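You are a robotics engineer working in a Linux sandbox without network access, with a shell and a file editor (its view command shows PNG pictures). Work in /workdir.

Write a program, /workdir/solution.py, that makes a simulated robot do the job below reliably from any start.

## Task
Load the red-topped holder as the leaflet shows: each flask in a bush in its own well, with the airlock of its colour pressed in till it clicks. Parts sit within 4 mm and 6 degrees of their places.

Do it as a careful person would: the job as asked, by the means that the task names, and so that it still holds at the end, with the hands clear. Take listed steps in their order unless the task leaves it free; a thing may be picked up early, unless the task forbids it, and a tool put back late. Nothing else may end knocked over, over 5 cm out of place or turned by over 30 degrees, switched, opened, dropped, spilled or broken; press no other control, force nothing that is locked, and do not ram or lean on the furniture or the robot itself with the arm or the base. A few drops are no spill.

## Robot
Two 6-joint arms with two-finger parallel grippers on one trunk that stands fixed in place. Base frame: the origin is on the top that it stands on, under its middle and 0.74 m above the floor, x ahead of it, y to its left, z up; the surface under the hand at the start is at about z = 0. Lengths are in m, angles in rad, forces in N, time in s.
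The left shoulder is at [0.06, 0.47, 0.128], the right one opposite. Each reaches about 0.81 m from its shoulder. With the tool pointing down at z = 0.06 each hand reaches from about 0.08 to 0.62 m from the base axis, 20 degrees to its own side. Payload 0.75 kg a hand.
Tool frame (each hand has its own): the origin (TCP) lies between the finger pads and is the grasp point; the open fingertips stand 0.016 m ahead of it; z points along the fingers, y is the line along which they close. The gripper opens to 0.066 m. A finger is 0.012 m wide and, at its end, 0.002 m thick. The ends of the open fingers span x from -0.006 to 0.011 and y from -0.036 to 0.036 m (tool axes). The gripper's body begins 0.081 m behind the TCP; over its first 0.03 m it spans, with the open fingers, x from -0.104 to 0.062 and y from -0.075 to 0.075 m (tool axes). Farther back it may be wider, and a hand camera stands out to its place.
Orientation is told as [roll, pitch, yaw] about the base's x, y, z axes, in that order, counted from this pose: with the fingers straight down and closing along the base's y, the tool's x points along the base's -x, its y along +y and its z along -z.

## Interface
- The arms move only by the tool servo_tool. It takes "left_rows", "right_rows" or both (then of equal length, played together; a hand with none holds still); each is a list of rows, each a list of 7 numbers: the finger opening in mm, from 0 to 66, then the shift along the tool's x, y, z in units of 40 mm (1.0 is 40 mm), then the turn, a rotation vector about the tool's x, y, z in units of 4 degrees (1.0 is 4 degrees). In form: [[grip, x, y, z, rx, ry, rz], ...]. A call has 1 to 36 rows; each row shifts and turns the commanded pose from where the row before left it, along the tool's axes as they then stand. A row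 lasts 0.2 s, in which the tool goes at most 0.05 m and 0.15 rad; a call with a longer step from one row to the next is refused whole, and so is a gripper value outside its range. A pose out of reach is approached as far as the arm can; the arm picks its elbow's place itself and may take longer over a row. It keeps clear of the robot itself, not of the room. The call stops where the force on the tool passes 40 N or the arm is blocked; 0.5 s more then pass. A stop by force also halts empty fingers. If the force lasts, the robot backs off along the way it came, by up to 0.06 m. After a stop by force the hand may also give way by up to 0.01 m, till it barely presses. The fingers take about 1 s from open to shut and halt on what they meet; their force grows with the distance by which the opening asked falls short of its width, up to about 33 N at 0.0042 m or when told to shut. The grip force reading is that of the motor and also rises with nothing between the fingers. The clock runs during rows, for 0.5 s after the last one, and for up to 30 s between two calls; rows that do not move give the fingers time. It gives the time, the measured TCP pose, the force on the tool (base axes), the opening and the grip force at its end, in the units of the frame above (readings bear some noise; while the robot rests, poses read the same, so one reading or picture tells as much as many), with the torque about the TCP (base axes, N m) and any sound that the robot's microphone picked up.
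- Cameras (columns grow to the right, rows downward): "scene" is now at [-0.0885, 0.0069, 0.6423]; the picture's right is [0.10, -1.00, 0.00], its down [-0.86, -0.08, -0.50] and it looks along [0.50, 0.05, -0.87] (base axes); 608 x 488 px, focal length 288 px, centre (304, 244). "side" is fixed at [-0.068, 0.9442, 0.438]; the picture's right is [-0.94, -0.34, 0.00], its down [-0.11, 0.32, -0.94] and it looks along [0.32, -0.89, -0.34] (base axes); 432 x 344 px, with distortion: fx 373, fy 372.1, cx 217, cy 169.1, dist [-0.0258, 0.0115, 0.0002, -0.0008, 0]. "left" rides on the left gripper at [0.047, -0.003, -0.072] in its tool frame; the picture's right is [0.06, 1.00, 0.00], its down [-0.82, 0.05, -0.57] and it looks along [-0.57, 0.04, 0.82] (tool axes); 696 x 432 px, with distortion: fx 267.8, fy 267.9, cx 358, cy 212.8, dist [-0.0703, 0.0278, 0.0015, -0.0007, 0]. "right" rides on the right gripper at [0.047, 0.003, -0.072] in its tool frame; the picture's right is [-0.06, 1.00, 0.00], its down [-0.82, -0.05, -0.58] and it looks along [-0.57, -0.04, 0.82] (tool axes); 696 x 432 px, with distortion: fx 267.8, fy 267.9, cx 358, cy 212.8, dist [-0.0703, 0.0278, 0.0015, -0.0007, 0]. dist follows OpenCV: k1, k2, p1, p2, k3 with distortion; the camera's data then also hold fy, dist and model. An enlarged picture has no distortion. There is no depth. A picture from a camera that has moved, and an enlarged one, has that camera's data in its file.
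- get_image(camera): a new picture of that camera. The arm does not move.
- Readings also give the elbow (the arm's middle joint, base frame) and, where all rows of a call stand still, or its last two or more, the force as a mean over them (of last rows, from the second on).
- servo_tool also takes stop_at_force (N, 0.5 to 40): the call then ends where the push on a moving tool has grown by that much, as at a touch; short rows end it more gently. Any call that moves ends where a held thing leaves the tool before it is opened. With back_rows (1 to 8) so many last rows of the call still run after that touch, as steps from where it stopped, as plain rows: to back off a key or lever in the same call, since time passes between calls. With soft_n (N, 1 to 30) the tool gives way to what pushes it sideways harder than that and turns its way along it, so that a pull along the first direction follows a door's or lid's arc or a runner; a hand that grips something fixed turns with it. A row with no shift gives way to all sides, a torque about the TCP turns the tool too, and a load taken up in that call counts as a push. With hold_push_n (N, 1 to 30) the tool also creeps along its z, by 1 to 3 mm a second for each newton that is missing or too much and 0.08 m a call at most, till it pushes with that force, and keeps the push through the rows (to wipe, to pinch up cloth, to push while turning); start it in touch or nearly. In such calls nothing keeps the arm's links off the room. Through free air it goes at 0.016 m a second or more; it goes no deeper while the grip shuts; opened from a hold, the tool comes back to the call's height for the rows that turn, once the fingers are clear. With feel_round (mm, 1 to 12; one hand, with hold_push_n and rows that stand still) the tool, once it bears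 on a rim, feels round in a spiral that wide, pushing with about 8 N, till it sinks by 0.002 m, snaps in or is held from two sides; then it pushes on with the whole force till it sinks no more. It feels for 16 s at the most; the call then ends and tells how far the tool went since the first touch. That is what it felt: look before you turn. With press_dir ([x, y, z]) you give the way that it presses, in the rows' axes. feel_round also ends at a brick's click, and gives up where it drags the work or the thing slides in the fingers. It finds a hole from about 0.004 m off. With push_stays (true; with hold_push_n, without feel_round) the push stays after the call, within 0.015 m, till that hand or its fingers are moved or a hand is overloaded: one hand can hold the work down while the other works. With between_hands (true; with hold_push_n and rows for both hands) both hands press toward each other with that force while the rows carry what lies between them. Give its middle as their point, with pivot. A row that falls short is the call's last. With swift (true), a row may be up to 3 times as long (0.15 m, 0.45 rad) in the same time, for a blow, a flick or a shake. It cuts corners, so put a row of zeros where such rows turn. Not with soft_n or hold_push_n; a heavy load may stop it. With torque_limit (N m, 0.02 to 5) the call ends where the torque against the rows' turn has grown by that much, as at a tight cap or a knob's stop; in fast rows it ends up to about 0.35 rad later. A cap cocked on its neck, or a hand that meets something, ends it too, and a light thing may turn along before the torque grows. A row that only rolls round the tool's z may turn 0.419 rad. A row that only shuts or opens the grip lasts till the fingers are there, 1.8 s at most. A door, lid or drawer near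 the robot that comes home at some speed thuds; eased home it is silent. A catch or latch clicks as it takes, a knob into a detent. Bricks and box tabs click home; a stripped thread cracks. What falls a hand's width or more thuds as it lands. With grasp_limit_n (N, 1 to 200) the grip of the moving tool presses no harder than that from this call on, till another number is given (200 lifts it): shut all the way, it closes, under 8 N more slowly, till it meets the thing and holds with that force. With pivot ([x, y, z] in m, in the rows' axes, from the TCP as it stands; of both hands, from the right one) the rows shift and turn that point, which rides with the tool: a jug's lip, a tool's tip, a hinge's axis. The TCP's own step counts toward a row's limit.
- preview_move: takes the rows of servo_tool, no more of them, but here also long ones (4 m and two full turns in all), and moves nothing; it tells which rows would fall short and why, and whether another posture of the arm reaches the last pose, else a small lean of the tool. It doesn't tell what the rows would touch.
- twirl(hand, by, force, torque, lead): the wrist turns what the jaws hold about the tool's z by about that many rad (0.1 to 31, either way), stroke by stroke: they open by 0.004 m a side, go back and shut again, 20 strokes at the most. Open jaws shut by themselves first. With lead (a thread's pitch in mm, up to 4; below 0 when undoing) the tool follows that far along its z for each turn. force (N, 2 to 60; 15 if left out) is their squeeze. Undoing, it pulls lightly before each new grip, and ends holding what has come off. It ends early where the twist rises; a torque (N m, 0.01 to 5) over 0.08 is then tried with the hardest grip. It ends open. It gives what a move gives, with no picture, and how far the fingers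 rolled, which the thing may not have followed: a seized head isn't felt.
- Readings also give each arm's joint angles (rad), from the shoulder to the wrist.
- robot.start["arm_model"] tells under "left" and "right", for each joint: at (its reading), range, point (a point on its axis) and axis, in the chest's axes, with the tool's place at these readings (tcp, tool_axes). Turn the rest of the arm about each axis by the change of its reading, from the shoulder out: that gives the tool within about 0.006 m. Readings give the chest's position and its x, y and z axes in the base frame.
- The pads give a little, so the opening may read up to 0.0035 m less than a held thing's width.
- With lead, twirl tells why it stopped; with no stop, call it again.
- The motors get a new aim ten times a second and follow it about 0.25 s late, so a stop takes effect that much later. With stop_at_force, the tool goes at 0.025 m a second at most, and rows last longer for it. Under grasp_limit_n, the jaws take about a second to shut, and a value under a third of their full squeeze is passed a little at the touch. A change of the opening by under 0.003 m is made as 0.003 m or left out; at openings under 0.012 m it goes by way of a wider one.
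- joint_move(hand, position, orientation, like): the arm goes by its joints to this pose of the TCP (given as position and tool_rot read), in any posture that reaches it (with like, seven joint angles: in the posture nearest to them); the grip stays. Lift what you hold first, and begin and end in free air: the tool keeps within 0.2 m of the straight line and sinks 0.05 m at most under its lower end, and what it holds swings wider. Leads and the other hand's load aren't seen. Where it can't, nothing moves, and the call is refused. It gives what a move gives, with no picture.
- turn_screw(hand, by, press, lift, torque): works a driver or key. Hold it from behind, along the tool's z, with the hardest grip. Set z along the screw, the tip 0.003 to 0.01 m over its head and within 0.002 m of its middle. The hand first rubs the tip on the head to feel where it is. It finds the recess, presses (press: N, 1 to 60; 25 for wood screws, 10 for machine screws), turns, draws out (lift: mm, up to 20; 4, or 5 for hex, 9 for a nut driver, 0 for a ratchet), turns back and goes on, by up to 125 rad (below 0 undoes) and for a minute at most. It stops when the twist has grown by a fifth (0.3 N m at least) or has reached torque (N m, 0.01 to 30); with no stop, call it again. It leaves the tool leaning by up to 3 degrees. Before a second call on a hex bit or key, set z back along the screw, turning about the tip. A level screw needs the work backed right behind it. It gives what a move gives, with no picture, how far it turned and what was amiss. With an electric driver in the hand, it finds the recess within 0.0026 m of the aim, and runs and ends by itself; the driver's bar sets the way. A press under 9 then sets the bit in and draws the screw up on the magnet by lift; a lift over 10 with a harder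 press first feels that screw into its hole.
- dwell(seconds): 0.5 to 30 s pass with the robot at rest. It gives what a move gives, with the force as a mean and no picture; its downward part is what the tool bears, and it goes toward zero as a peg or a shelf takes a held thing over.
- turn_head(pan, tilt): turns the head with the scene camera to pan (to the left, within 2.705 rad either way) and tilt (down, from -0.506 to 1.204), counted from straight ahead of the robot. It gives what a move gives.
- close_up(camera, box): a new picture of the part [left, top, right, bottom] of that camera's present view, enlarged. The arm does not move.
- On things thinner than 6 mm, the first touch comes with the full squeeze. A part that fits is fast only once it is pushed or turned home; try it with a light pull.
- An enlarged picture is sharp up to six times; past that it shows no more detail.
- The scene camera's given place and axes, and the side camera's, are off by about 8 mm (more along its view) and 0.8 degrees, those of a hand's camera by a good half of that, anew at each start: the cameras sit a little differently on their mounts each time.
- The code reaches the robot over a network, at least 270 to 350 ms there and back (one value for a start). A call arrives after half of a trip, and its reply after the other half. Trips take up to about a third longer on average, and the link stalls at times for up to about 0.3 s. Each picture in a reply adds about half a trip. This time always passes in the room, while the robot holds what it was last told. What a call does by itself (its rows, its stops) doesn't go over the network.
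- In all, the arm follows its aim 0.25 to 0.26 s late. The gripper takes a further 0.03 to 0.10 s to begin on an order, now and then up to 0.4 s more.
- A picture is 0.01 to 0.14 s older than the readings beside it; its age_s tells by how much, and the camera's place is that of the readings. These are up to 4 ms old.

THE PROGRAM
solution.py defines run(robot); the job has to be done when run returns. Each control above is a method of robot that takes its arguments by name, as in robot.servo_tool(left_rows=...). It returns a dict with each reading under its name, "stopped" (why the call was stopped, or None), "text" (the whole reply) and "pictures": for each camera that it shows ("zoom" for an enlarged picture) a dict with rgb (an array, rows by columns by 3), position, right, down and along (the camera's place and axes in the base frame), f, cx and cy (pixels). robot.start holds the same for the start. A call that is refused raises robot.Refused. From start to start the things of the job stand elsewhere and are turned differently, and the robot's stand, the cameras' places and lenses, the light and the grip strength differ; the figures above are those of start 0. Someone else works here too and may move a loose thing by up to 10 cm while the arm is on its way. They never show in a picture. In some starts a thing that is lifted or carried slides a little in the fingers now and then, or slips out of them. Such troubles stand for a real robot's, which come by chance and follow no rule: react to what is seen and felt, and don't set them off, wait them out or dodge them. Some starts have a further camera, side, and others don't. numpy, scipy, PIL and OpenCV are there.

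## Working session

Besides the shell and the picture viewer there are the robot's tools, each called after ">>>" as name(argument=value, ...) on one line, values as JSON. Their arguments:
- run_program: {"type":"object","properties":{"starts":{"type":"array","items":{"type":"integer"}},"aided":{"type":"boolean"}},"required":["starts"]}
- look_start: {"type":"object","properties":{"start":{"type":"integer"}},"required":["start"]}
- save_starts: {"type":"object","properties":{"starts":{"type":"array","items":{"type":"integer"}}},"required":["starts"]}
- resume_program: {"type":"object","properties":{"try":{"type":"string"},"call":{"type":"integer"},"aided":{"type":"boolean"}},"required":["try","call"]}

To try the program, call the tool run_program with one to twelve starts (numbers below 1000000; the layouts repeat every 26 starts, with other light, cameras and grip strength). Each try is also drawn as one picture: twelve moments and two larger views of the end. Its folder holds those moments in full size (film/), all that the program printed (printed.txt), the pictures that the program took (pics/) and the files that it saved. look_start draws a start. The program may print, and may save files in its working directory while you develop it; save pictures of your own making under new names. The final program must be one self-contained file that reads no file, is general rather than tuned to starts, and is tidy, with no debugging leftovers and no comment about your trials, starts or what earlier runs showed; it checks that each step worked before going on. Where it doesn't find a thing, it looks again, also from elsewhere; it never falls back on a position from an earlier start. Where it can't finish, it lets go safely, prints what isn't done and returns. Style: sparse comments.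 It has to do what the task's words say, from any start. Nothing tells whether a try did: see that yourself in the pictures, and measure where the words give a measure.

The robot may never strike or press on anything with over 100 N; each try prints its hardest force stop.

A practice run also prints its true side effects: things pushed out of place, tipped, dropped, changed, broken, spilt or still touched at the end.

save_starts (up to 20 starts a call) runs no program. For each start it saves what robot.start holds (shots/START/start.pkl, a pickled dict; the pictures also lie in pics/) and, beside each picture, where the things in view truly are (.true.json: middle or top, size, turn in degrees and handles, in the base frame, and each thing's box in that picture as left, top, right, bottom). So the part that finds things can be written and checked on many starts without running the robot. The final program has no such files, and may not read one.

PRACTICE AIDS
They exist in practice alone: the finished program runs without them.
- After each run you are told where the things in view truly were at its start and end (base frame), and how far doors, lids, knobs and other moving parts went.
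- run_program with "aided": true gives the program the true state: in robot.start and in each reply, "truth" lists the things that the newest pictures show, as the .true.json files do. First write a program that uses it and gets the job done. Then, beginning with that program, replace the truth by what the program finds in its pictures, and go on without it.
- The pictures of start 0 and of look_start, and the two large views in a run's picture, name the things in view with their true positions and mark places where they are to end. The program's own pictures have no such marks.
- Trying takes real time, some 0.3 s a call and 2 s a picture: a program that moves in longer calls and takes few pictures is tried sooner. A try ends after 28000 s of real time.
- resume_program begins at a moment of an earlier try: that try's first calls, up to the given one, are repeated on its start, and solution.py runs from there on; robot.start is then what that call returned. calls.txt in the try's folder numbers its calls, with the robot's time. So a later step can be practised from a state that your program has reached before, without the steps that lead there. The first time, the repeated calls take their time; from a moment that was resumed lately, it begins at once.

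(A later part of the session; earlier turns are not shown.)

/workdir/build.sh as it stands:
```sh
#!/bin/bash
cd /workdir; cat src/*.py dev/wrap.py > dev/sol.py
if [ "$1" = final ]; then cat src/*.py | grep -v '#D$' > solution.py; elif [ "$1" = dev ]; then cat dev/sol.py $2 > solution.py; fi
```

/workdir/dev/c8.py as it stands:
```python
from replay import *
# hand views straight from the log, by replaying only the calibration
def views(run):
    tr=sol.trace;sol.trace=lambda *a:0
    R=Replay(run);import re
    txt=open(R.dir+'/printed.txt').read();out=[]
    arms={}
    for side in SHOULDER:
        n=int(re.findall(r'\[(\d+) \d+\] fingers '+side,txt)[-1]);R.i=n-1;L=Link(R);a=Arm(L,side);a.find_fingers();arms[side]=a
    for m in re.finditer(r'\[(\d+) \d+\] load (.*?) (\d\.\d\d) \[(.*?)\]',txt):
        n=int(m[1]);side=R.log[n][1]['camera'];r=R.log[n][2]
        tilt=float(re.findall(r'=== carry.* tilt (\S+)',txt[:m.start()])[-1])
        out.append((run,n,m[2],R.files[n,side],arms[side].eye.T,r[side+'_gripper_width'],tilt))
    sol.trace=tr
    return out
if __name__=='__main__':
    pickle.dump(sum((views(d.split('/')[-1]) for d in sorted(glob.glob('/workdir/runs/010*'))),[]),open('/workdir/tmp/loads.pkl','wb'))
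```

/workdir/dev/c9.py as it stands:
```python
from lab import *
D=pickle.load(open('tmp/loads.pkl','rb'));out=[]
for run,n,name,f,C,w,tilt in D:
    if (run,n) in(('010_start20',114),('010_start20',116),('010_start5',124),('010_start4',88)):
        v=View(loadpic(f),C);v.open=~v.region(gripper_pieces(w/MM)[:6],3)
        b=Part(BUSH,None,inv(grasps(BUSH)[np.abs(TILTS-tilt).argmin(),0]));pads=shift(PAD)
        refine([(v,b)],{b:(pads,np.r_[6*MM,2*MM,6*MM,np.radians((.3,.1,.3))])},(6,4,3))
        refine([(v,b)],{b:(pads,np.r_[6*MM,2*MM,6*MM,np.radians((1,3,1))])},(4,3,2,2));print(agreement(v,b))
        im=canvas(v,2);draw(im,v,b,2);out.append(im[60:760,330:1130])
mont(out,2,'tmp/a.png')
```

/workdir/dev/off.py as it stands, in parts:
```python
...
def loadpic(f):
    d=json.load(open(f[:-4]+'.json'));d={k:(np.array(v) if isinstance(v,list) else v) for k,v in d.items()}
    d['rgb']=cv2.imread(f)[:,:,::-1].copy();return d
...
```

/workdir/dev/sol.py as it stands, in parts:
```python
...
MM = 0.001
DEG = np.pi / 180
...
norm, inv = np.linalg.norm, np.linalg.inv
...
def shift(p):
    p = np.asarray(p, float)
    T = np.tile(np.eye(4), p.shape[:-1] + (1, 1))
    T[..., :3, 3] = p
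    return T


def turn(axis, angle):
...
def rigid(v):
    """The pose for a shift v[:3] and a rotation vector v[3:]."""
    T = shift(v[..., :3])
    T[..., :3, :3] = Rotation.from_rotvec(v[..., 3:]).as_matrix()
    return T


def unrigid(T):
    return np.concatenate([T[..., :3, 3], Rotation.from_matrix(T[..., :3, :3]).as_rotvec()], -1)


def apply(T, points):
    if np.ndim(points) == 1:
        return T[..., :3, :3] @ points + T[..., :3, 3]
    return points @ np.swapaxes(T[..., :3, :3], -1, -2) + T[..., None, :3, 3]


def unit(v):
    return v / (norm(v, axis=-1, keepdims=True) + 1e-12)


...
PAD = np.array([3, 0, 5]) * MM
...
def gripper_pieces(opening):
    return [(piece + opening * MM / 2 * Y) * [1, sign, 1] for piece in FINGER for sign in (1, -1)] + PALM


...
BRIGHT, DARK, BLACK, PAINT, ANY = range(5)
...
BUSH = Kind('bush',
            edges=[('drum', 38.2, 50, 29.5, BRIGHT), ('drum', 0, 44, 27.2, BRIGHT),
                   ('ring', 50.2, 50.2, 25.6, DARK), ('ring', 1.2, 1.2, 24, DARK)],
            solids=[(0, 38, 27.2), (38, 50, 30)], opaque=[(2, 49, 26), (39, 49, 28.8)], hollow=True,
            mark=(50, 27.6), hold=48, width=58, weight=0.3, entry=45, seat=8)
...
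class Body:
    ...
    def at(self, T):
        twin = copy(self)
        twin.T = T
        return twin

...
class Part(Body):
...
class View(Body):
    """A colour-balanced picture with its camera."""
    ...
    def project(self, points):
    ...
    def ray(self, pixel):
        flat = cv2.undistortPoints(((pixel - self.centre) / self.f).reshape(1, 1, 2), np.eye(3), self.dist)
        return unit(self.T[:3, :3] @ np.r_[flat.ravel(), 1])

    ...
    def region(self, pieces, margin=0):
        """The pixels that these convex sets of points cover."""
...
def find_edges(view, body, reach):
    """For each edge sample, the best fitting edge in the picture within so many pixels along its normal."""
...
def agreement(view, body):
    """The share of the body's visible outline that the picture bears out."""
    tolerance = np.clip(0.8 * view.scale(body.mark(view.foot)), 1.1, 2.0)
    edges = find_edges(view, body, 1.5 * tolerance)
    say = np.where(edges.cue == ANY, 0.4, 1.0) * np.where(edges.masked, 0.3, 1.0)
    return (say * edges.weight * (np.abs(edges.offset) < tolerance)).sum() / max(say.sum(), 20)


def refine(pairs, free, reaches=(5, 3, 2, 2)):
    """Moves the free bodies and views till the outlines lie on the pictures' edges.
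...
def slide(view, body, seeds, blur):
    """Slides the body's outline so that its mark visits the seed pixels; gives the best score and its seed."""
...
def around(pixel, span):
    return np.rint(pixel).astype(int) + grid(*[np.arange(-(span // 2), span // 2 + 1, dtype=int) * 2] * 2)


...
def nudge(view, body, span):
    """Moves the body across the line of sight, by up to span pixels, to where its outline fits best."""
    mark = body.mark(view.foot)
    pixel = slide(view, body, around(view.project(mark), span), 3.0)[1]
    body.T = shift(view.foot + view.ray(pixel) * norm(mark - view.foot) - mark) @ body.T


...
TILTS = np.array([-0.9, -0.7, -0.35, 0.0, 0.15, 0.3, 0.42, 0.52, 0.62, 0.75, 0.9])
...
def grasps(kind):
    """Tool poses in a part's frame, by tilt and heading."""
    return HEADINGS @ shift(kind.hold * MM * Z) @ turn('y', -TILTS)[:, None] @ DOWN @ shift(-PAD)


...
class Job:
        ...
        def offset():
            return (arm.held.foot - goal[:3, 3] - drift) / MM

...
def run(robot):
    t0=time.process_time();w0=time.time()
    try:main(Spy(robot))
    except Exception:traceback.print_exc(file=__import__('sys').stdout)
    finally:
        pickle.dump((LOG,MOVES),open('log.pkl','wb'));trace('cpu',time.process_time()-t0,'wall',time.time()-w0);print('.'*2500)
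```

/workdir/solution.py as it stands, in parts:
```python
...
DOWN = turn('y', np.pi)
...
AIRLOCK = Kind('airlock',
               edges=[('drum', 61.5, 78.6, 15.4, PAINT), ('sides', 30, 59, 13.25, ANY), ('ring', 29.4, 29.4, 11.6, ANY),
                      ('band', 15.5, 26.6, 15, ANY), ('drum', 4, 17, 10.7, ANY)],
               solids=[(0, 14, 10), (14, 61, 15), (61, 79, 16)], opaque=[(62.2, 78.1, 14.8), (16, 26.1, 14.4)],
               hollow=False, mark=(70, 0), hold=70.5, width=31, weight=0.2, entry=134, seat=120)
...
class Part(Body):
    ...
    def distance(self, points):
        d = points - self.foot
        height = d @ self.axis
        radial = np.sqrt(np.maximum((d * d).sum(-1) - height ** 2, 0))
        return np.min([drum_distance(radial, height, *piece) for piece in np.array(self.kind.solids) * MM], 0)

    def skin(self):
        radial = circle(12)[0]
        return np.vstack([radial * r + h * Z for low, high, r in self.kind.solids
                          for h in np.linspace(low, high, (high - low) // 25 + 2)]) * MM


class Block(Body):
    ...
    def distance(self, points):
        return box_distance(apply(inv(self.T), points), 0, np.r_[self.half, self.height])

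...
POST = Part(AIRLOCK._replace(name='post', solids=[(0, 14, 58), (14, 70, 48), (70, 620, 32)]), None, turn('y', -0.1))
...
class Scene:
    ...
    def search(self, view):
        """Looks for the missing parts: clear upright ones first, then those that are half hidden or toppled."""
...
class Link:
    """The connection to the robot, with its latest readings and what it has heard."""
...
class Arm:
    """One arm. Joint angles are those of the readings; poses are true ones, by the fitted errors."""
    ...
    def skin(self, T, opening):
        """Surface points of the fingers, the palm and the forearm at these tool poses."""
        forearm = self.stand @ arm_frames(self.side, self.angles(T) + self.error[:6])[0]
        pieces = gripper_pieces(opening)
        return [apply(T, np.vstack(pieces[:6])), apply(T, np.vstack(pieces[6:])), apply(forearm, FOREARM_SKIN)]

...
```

View /workdir/tmp/a.png

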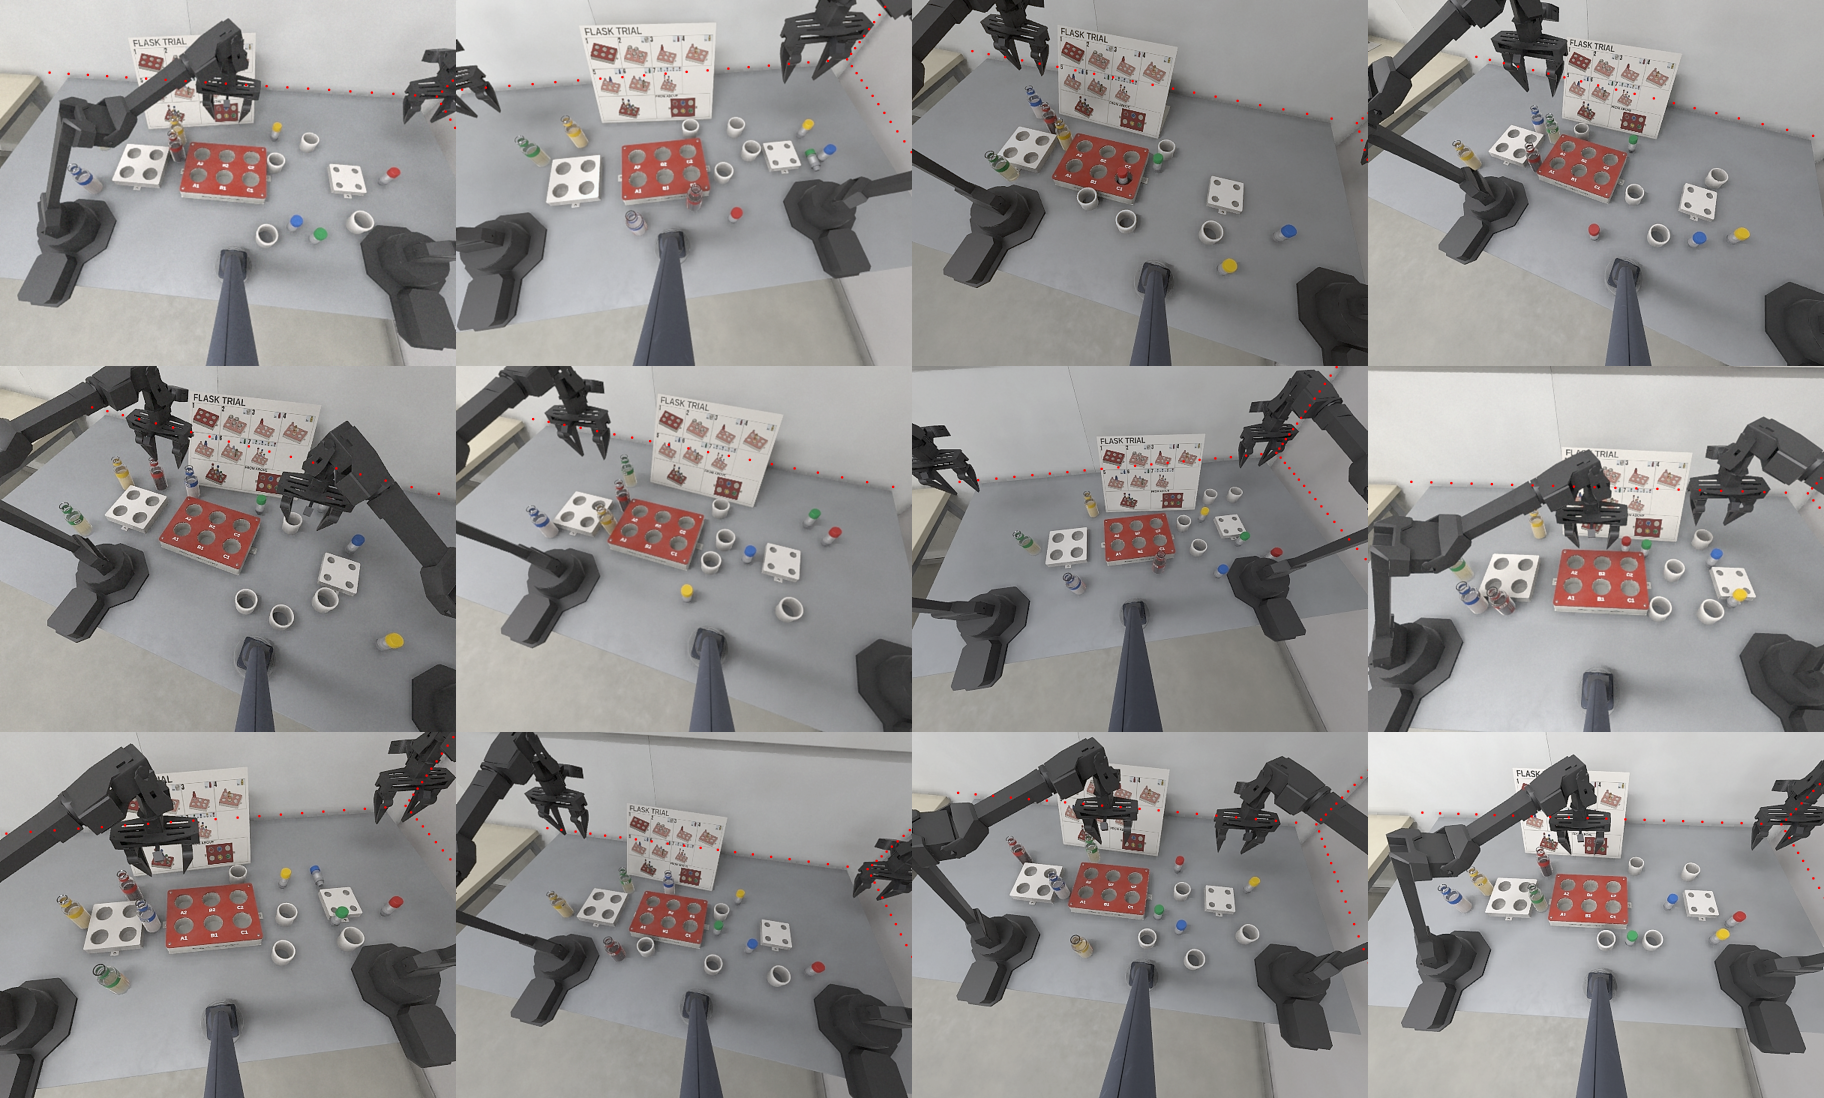

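```bash
cd /workdir && grep -B2 -A2 'left hand' runs/010*/printed.txt | cut -c1-260; grep -v 'upper arm on' runs/010_start8/printed.txt | grep '!!' | grep -v snap | cut -c1-200|head; sed -i "s/r=R.log\[n\]\[2\]/r=R.log[n-1][2] if R.log[n-1][0]=='servo_tool' else R.log[n-2][2]/" dev/c8.py; timeout 300 python3 dev/c8.py && timeout 100 python3 dev/c9.py
```

```text
runs/010_start8/printed.txt-[185 300] load yellow flask 0.91 [-0.4  0.2 -0.7  1.7 -1.  -0.5] TRUE-off [ 0.2 -0.5  0.3] tilt 0
runs/010_start8/printed.txt-[185 300] vantage [0. 0. 0.] 54.00 54.00
runs/010_start8/printed.txt:[185 304]    !! servo_tool stopped in row 5 (left hand): the held thing left the tool; the commanded pose is now the measured one None
runs/010_start8/printed.txt:Trying again: the left arm stopped: stopped in row 5 (left hand): the held thing left the tool; the commanded pose is now the measured one.
runs/010_start8/printed.txt-[196 312] found yellow flask 0.85 [412.9 646.4   0. ] 0.53 TRUE-off [-1.  -1.2 -0. ] tilt 0
runs/010_start8/printed.txt-[196 312] === carry yellow flask left [412.9 646.4   0. ] -> [266.  250.1   6. ] cost 0.02 0.00 tilt 0.30 [ 27.2   0.3 111.5  -2.   51.8   2.4]
[185 304]    !! servo_tool stopped in row 5 (left hand): the held thing left the tool; the commanded pose is now the measured one None
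0.5819007795561785
0.7059092594262881
0.3828189754858613
0.0
```

View /workdir/tmp/a.png

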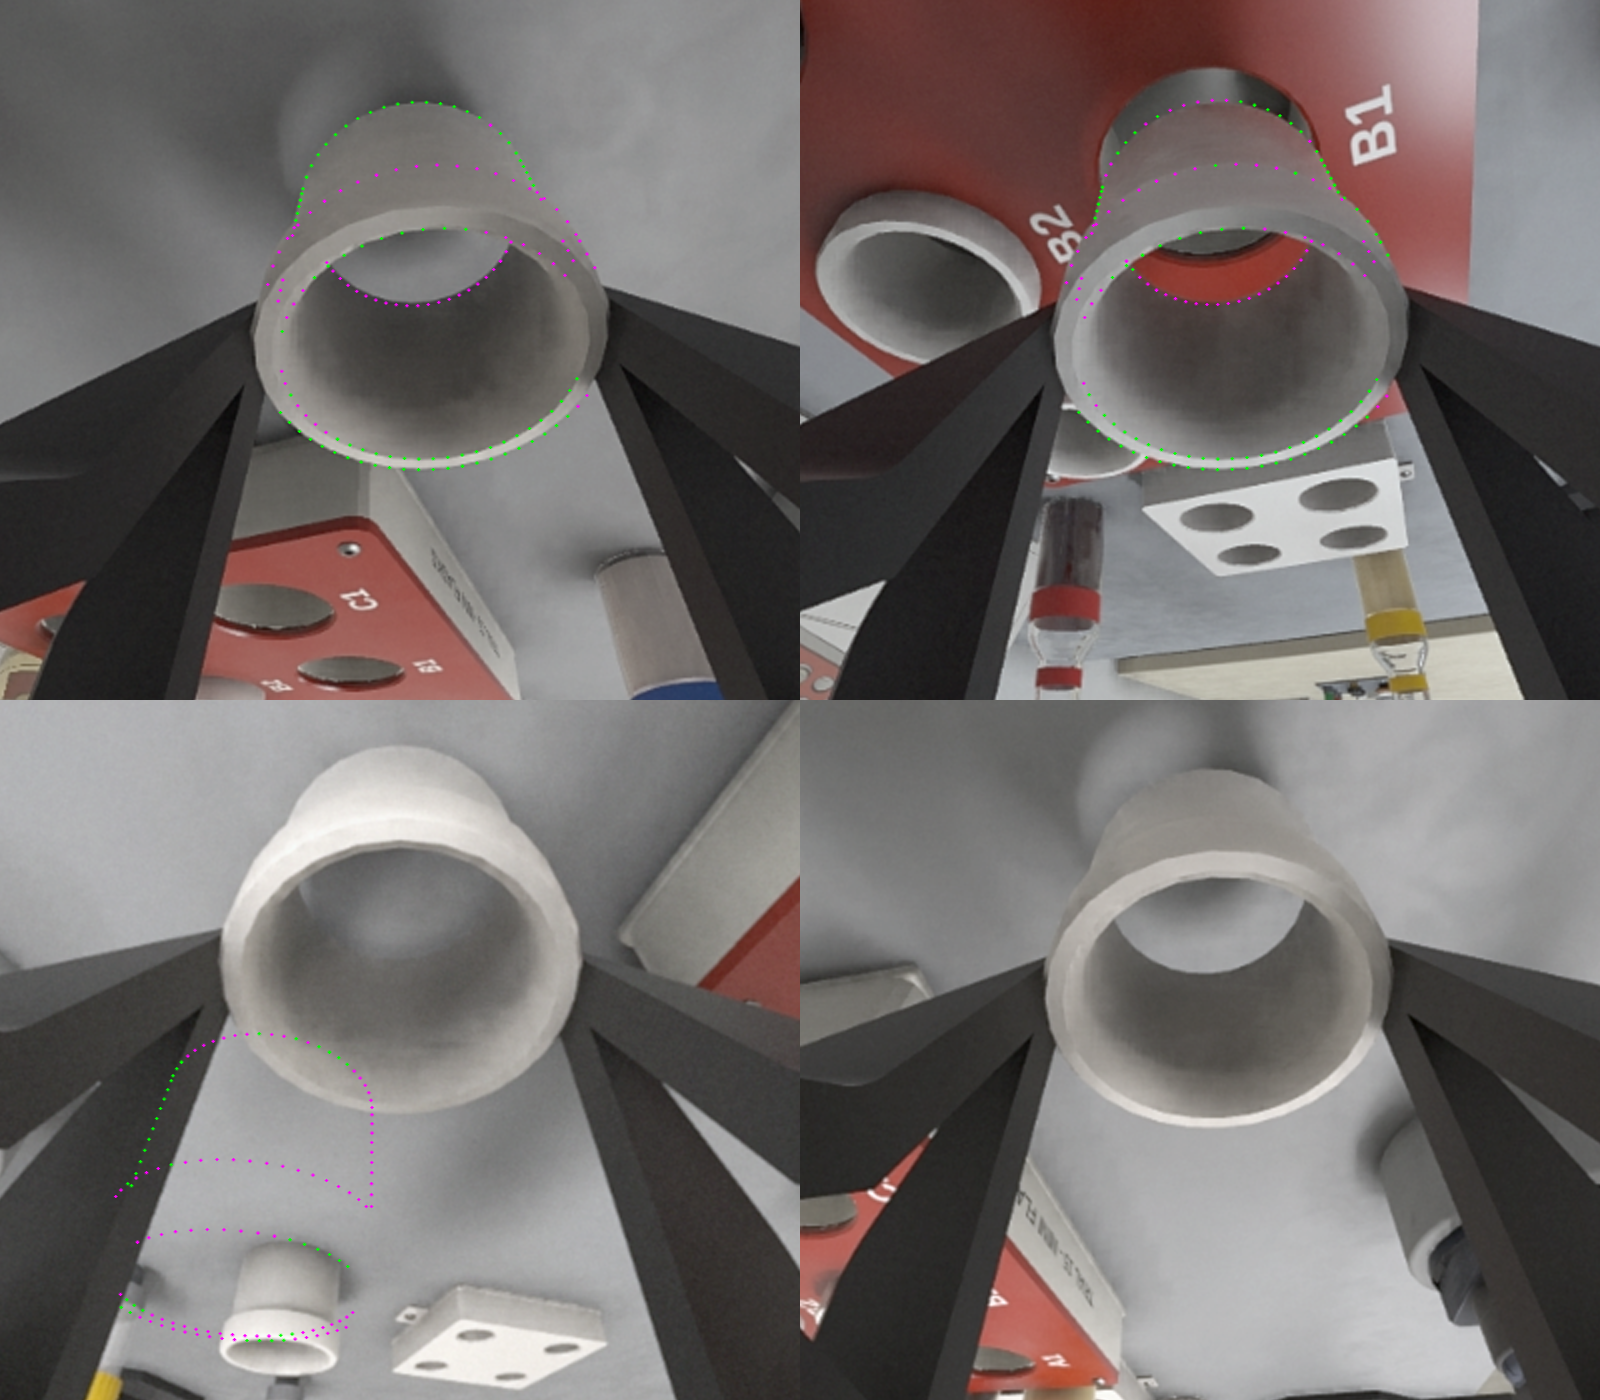

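```bash
cd /workdir && sed -i "s/L=Link(R);a=Arm/L=Link(R);[L.reading.update(x[2]) for x in R.log[:n]];a=Arm/" dev/c8.py; timeout 300 python3 dev/c8.py; cat > dev/c10.py <<'E'
from lab import *
D=pickle.load(open('tmp/loads.pkl','rb'));V=[]
def kind(p):
    return BUSH._replace(edges=[('ring',50,50,p[0],ANY),('ring',50.01,50.01,p[1],ANY),('band',p[2],46,p[3],ANY),('ring',p[4],p[4],p[5],ANY)])
p=np.array([29.3,25.6,0.5,27.2,1.2,24])
for run,n,name,f,C,w,tilt in D:
    if name=='bush':
        v=View(loadpic(f),C);v.open=~v.region(gripper_pieces(w/MM)[:6],3)
        b=Part(kind(p),None,inv(grasps(BUSH)[np.abs(TILTS-tilt).argmin(),0]));V.append((v,b,b.T,run,n))
        refine([(v,b)],{b:(shift(PAD),np.r_[6*MM,2*MM,6*MM,np.radians((.3,.02,.3))])},(9,6,4,3))
W=V[::4]
for it,reach in enumerate((5,3,2,2)):
    obs=[]
    for v,b,c,tag,n in W:
        b.kind=kind(p);e=find_edges(v,b,reach);loc=apply(inv(b.T),e.point)/MM;r=norm(loc[:,:2],axis=1);h=loc[:,2]
        ri=np.array([0,1,3,5])[np.abs(r[:,None]-p[[0,1,3,5]]).argmin(1)];dh=np.abs(h[:,None]-p[[2,4]]);hi=np.where(dh.min(1)<1e-6,np.array([2,4])[dh.argmin(1)],-1)
        obs.append((loc,ri,hi,e.pixel+e.normal*e.offset[:,None],e.normal,e.weight))
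    def res(x):
        out=[]
        for k,((v,b,c,tag,n),(loc,ri,hi,u,nn,w)) in enumerate(zip(W,obs)):
            T=b.T@rigid(np.r_[x[6+5*k:11+5*k]*MM,0]);P=np.c_[unit(loc[:,:2])*x[ri][:,None],np.where(hi>=0,x[hi],loc[:,2])]*MM
            out+=[((v.project(apply(T,P))-u)*nn).sum(1)*np.sqrt(w),(apply(T,.048*Z)-PAD)/MM*[1,1,2],(T-c)[:3,2]/DEG*2]
        return np.concatenate(out)
    s=least_squares(res,np.r_[p,np.zeros(5*len(W))],loss='soft_l1',f_scale=.7,max_nfev=15);p=s.x[:6]
    for k,(v,b,c,tag,n) in enumerate(W):b.T=b.T@rigid(np.r_[s.x[6+5*k:11+5*k]*MM,0])
    print(p,s.cost)
pads=shift(PAD);R=[]
for v,b,c,tag,n in V:
    b.kind=kind(p);o=[]
    for swing in (0,-4,4,-8,8):
        found=b.at(pads@turn('y',swing*DEG)@inv(pads)@c);nudge(v,found,30)
        for turns, reaches in (((0.3, 0.1, 0.3), (9, 6, 4)), ((1, 3, 1), (4, 3, 2, 2))):
            refine([(v, found)], {found: (pads, np.r_[6 * MM, 2 * MM, 6 * MM, np.radians(turns)])}, reaches)
        o.append((agreement(v,found),unrigid(inv(pads)@found.T@inv(c)@pads)[4]/DEG))
    good=max([x for x in o if abs(x[1])<2.5],default=(0,0));bad=max([x for x in o if abs(x[1])>=2.5],default=(0,0));R.append(good+bad)
R=np.array(R);print(len(R),R.mean(0),R.std(0));print(R[np.argsort(R[:,0]-R[:,2])[:6]])
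E
timeout 550 python3 dev/c10.py
```

```text
[28.93 25.8   2.43 27.48 -0.51 24.32] 1169.014683405525
[28.79 25.84  2.64 27.53 -0.75 24.39] 547.8225722521763
[28.76 25.88  2.55 27.47 -0.66 24.36] 361.29317682020513
[28.77 25.9   2.51 27.45 -0.61 24.35] 339.5959057920238
72 [ 0.84 -0.12  0.71  2.8 ] [0.09 0.41 0.06 3.5 ]
[[ 0.56 -1.17  0.75  6.85]
 [ 0.58  0.51  0.73  3.53]
 [ 0.59  0.11  0.68  8.07]
 [ 0.69  0.35  0.74  3.56]
 [ 0.65  0.27  0.69  3.49]
 [ 0.72 -0.08  0.75  4.  ]]
```

```bash
cd /workdir && cat > dev/c11.py <<'E'
from lab import *
D=pickle.load(open('tmp/loads.pkl','rb'));R=[];pads=shift(PAD)
K=BUSH._replace(edges=[('ring',50,50,28.8,ANY),('ring',50.01,50.01,25.9,ANY),('band',2.4,46,27.4,ANY),('ring',-.3,-.3,24.3,ANY)])
for run,n,name,f,C,w,tilt in D:
    if name=='bush':
        v=View(loadpic(f),C);v.open=~v.region(gripper_pieces(w/MM)[:6],3)
        b=Part(K,None,inv(grasps(BUSH)[np.abs(TILTS-tilt).argmin(),0]));c=b.T;o=[]
        for swing in (0,-3,3,-6,6,-9,9):
          for mode in (0,1):
            found=b.at(pads@turn('y',swing*DEG)@inv(pads)@c)
            if mode:nudge(v,found,30)
            else:
                mark=found.mark(v.foot);pixel=slide(v,found,around(v.project(mark),8),1.6)[1];found.T=shift(v.foot+v.ray(pixel)*norm(mark-v.foot)-mark)@found.T
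            for turns, reaches in (((0.3, 0.1, 0.3), (9, 6, 4) if mode else (3,3)), ((1, 3, 1), (3, 2, 2))):
                refine([(v, found)], {found: (pads, np.r_[6 * MM, 2 * MM, 6 * MM, np.radians(turns)])}, reaches)
            o.append((agreement(v,found),unrigid(inv(pads)@found.T@inv(c)@pads)[4]/DEG))
        good=max([x for x in o if abs(x[1])<2.5],default=(0,0));bad=max([x for x in o if abs(x[1])>=2.5],default=(0,0));R.append(good+bad+o[0])
R=np.array(R);print(len(R),R.mean(0),R.std(0));print(R[np.argsort(R[:,0]-R[:,2])[:6]]);print(R[np.argsort(R[:,4])[:5]])
E
timeout 550 python3 dev/c11.py
```

```text
72 [ 0.85 -0.12  0.73  2.73  0.84 -0.08] [0.06 0.33 0.06 2.99 0.06 0.27]
[[ 0.72 -0.01  0.77  3.88  0.72 -0.01]
 [ 0.69 -0.2   0.72  3.9   0.69 -0.2 ]
 [ 0.83 -0.93  0.84 -2.85  0.72  0.42]
 [ 0.81  0.02  0.82  5.56  0.81  0.02]
 [ 0.76 -0.02  0.78  3.41  0.76 -0.02]
 [ 0.82 -0.38  0.81  2.78  0.82 -0.39]]
[[ 0.69 -0.2   0.72  3.9   0.69 -0.2 ]
 [ 0.83 -0.93  0.84 -2.85  0.72  0.42]
 [ 0.72 -0.01  0.77  3.88  0.72 -0.01]
 [ 0.74  0.17  0.64  3.87  0.74  0.17]
 [ 0.77 -0.36  0.65  2.56  0.75 -0.29]]
```

```bash
cd /workdir && cat > tmp/probe.py <<'E'

def main(robot):
    import re
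    L=Link(robot);a=Arm(L,'right')
    def pv(Ts,op=51):
        rows=[];c=a.read
        for T in Ts:
            rows.append([op]+list(unrigid(inv(c)@T)/np.repeat([40*MM,4*DEG],3)));c=T
        t=robot.preview_move(right_rows=rows)['text'];m=re.search(r'\(row (\d+):.*?short by (\S+) m',t)
        return (int(m[1]),float(m[2])) if m else (0,0)
    S=shift(a.shoulder*[1,1,0])
    for az in (-40,0,45,85):
        o=[]
        for z in (.02,.05,.07,.08,.087,.095):
            f=lambda r,z=z:S@turn('z',az*DEG)@shift([r,0,z+.016])@DOWN
            k,s=pv([f(.22,.15),f(.22),f(.07)],30);o.append((k,round(70+s*1e3)))
        print(az,o)
    o=[]
    for z in (.02,.06,.1,.15):
        f=lambda r,z=z:turn('z',-.8)@shift([r,0,z+.016])@turn('z',2.4)@DOWN
        k,s=pv([S@shift([.22,0,.2])@DOWN,f(.3),f(.05)],30);o.append((k,round(50+s*1e3),round(min(POST.distance(p).min() for p in a.skin(f(.05+s)[None],51))*1e3)))
    print(o)
    P=shift([.1373,-.5328,.016]);G=grasps(AIRLOCK)
    for i in (2,3):
      for op in (40,66):print(i,op,[pv([P@G[i,j]@shift(-.06*Z),P@G[i,j]],op)[1] for j in (27,1,4,20,23)])
E
./build.sh dev tmp/probe.py; sed -i "s/;print('.'\*2500)//" solution.py
```

```text
(no output)
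```

>>> resume_program(try="010_start12", call=47)

```text
start 12: the program ran to its end; ended at 106 s after 48 calls; force stops 0; side effects: none; picture: runs/012_start12/film.png
truly, at the start (base frame, m): well bush middle [0.219, -0.282, 0.025], turned -110.0 degrees; red banded flask middle [0.162, -0.111, 0.064], turned -141.0 degrees; well bush middle [0.481, -0.541, 0.025], turned -85.0 degrees; yellow banded flask middle [0.479, 0.137, 0.064], turned -142.0 degrees; well bush middle [0.346, -0.254, 0.025], turned -146.0 degrees; blue banded flask middle [0.124, 0.192, 0.064], turned 77.0 degrees; well bush middle [0.485, -0.419, 0.025], turned 165.0 degrees; green banded flask middle [0.312, 0.381, 0.064], turned -133.0 degrees; red topped airlock middle [0.135, -0.531, 0.056], turned 14.0 degrees; yellow topped airlock middle [0.368, -0.345, 0.04], turned -64.0 degrees; blue topped airlock middle [0.103, -0.327, 0.04], turned -99.0 degrees; green topped airlock middle [0.225, -0.461, 0.04], turned -76.0 degrees; leaflet middle [0.553, -0.139, 0.133], turned -96.0 degrees
truly, at the end (base frame, m): well bush middle [0.219, -0.282, 0.025], turned -110.0 degrees; red banded flask middle [0.162, -0.111, 0.064], turned -141.0 degrees; well bush middle [0.481, -0.541, 0.025], turned -85.0 degrees; yellow banded flask middle [0.479, 0.137, 0.064], turned -142.0 degrees; well bush middle [0.346, -0.254, 0.025], turned -146.0 degrees; blue banded flask middle [0.124, 0.192, 0.064], turned 77.0 degrees; well bush middle [0.485, -0.419, 0.025], turned 165.0 degrees; green banded flask middle [0.312, 0.381, 0.064], turned -133.0 degrees; red topped airlock middle [0.138, -0.534, 0.056], turned 15.0 degrees; yellow topped airlock middle [0.368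, -0.345, 0.04], turned -64.0 degrees; blue topped airlock middle [0.103, -0.327, 0.04], turned -99.0 degrees; green topped airlock middle [0.225, -0.461, 0.04], turned -76.0 degrees
-40 [(3, 141), (3, 131), (3, 127), (3, 126), (3, 125), (3, 76)]
0 [(3, 140), (3, 129), (3, 125), (3, 123), (3, 123), (3, 79)]
45 [(3, 142), (3, 133), (3, 131), (3, 129), (3, 100), (3, 81)]
85 [(3, 139), (3, 126), (3, 124), (3, 122), (3, 122), (3, 76)]
[(3, 87, 3), (3, 63, -15), (3, 60, -17), (0, 50, -24)]
2 40 [0.015, 0.015, 0.017, 0.017, 0.015]
2 66 [0.015, 0.015, 0.017, 0.017, 0.015]
3 40 [0.014, 0.014, 0.012, 0.015, 0.014]
3 66 [0.014, 0.014, 0.012, 0.015, 0.014]
[48 89] cpu 0.11 wall 27.00
```

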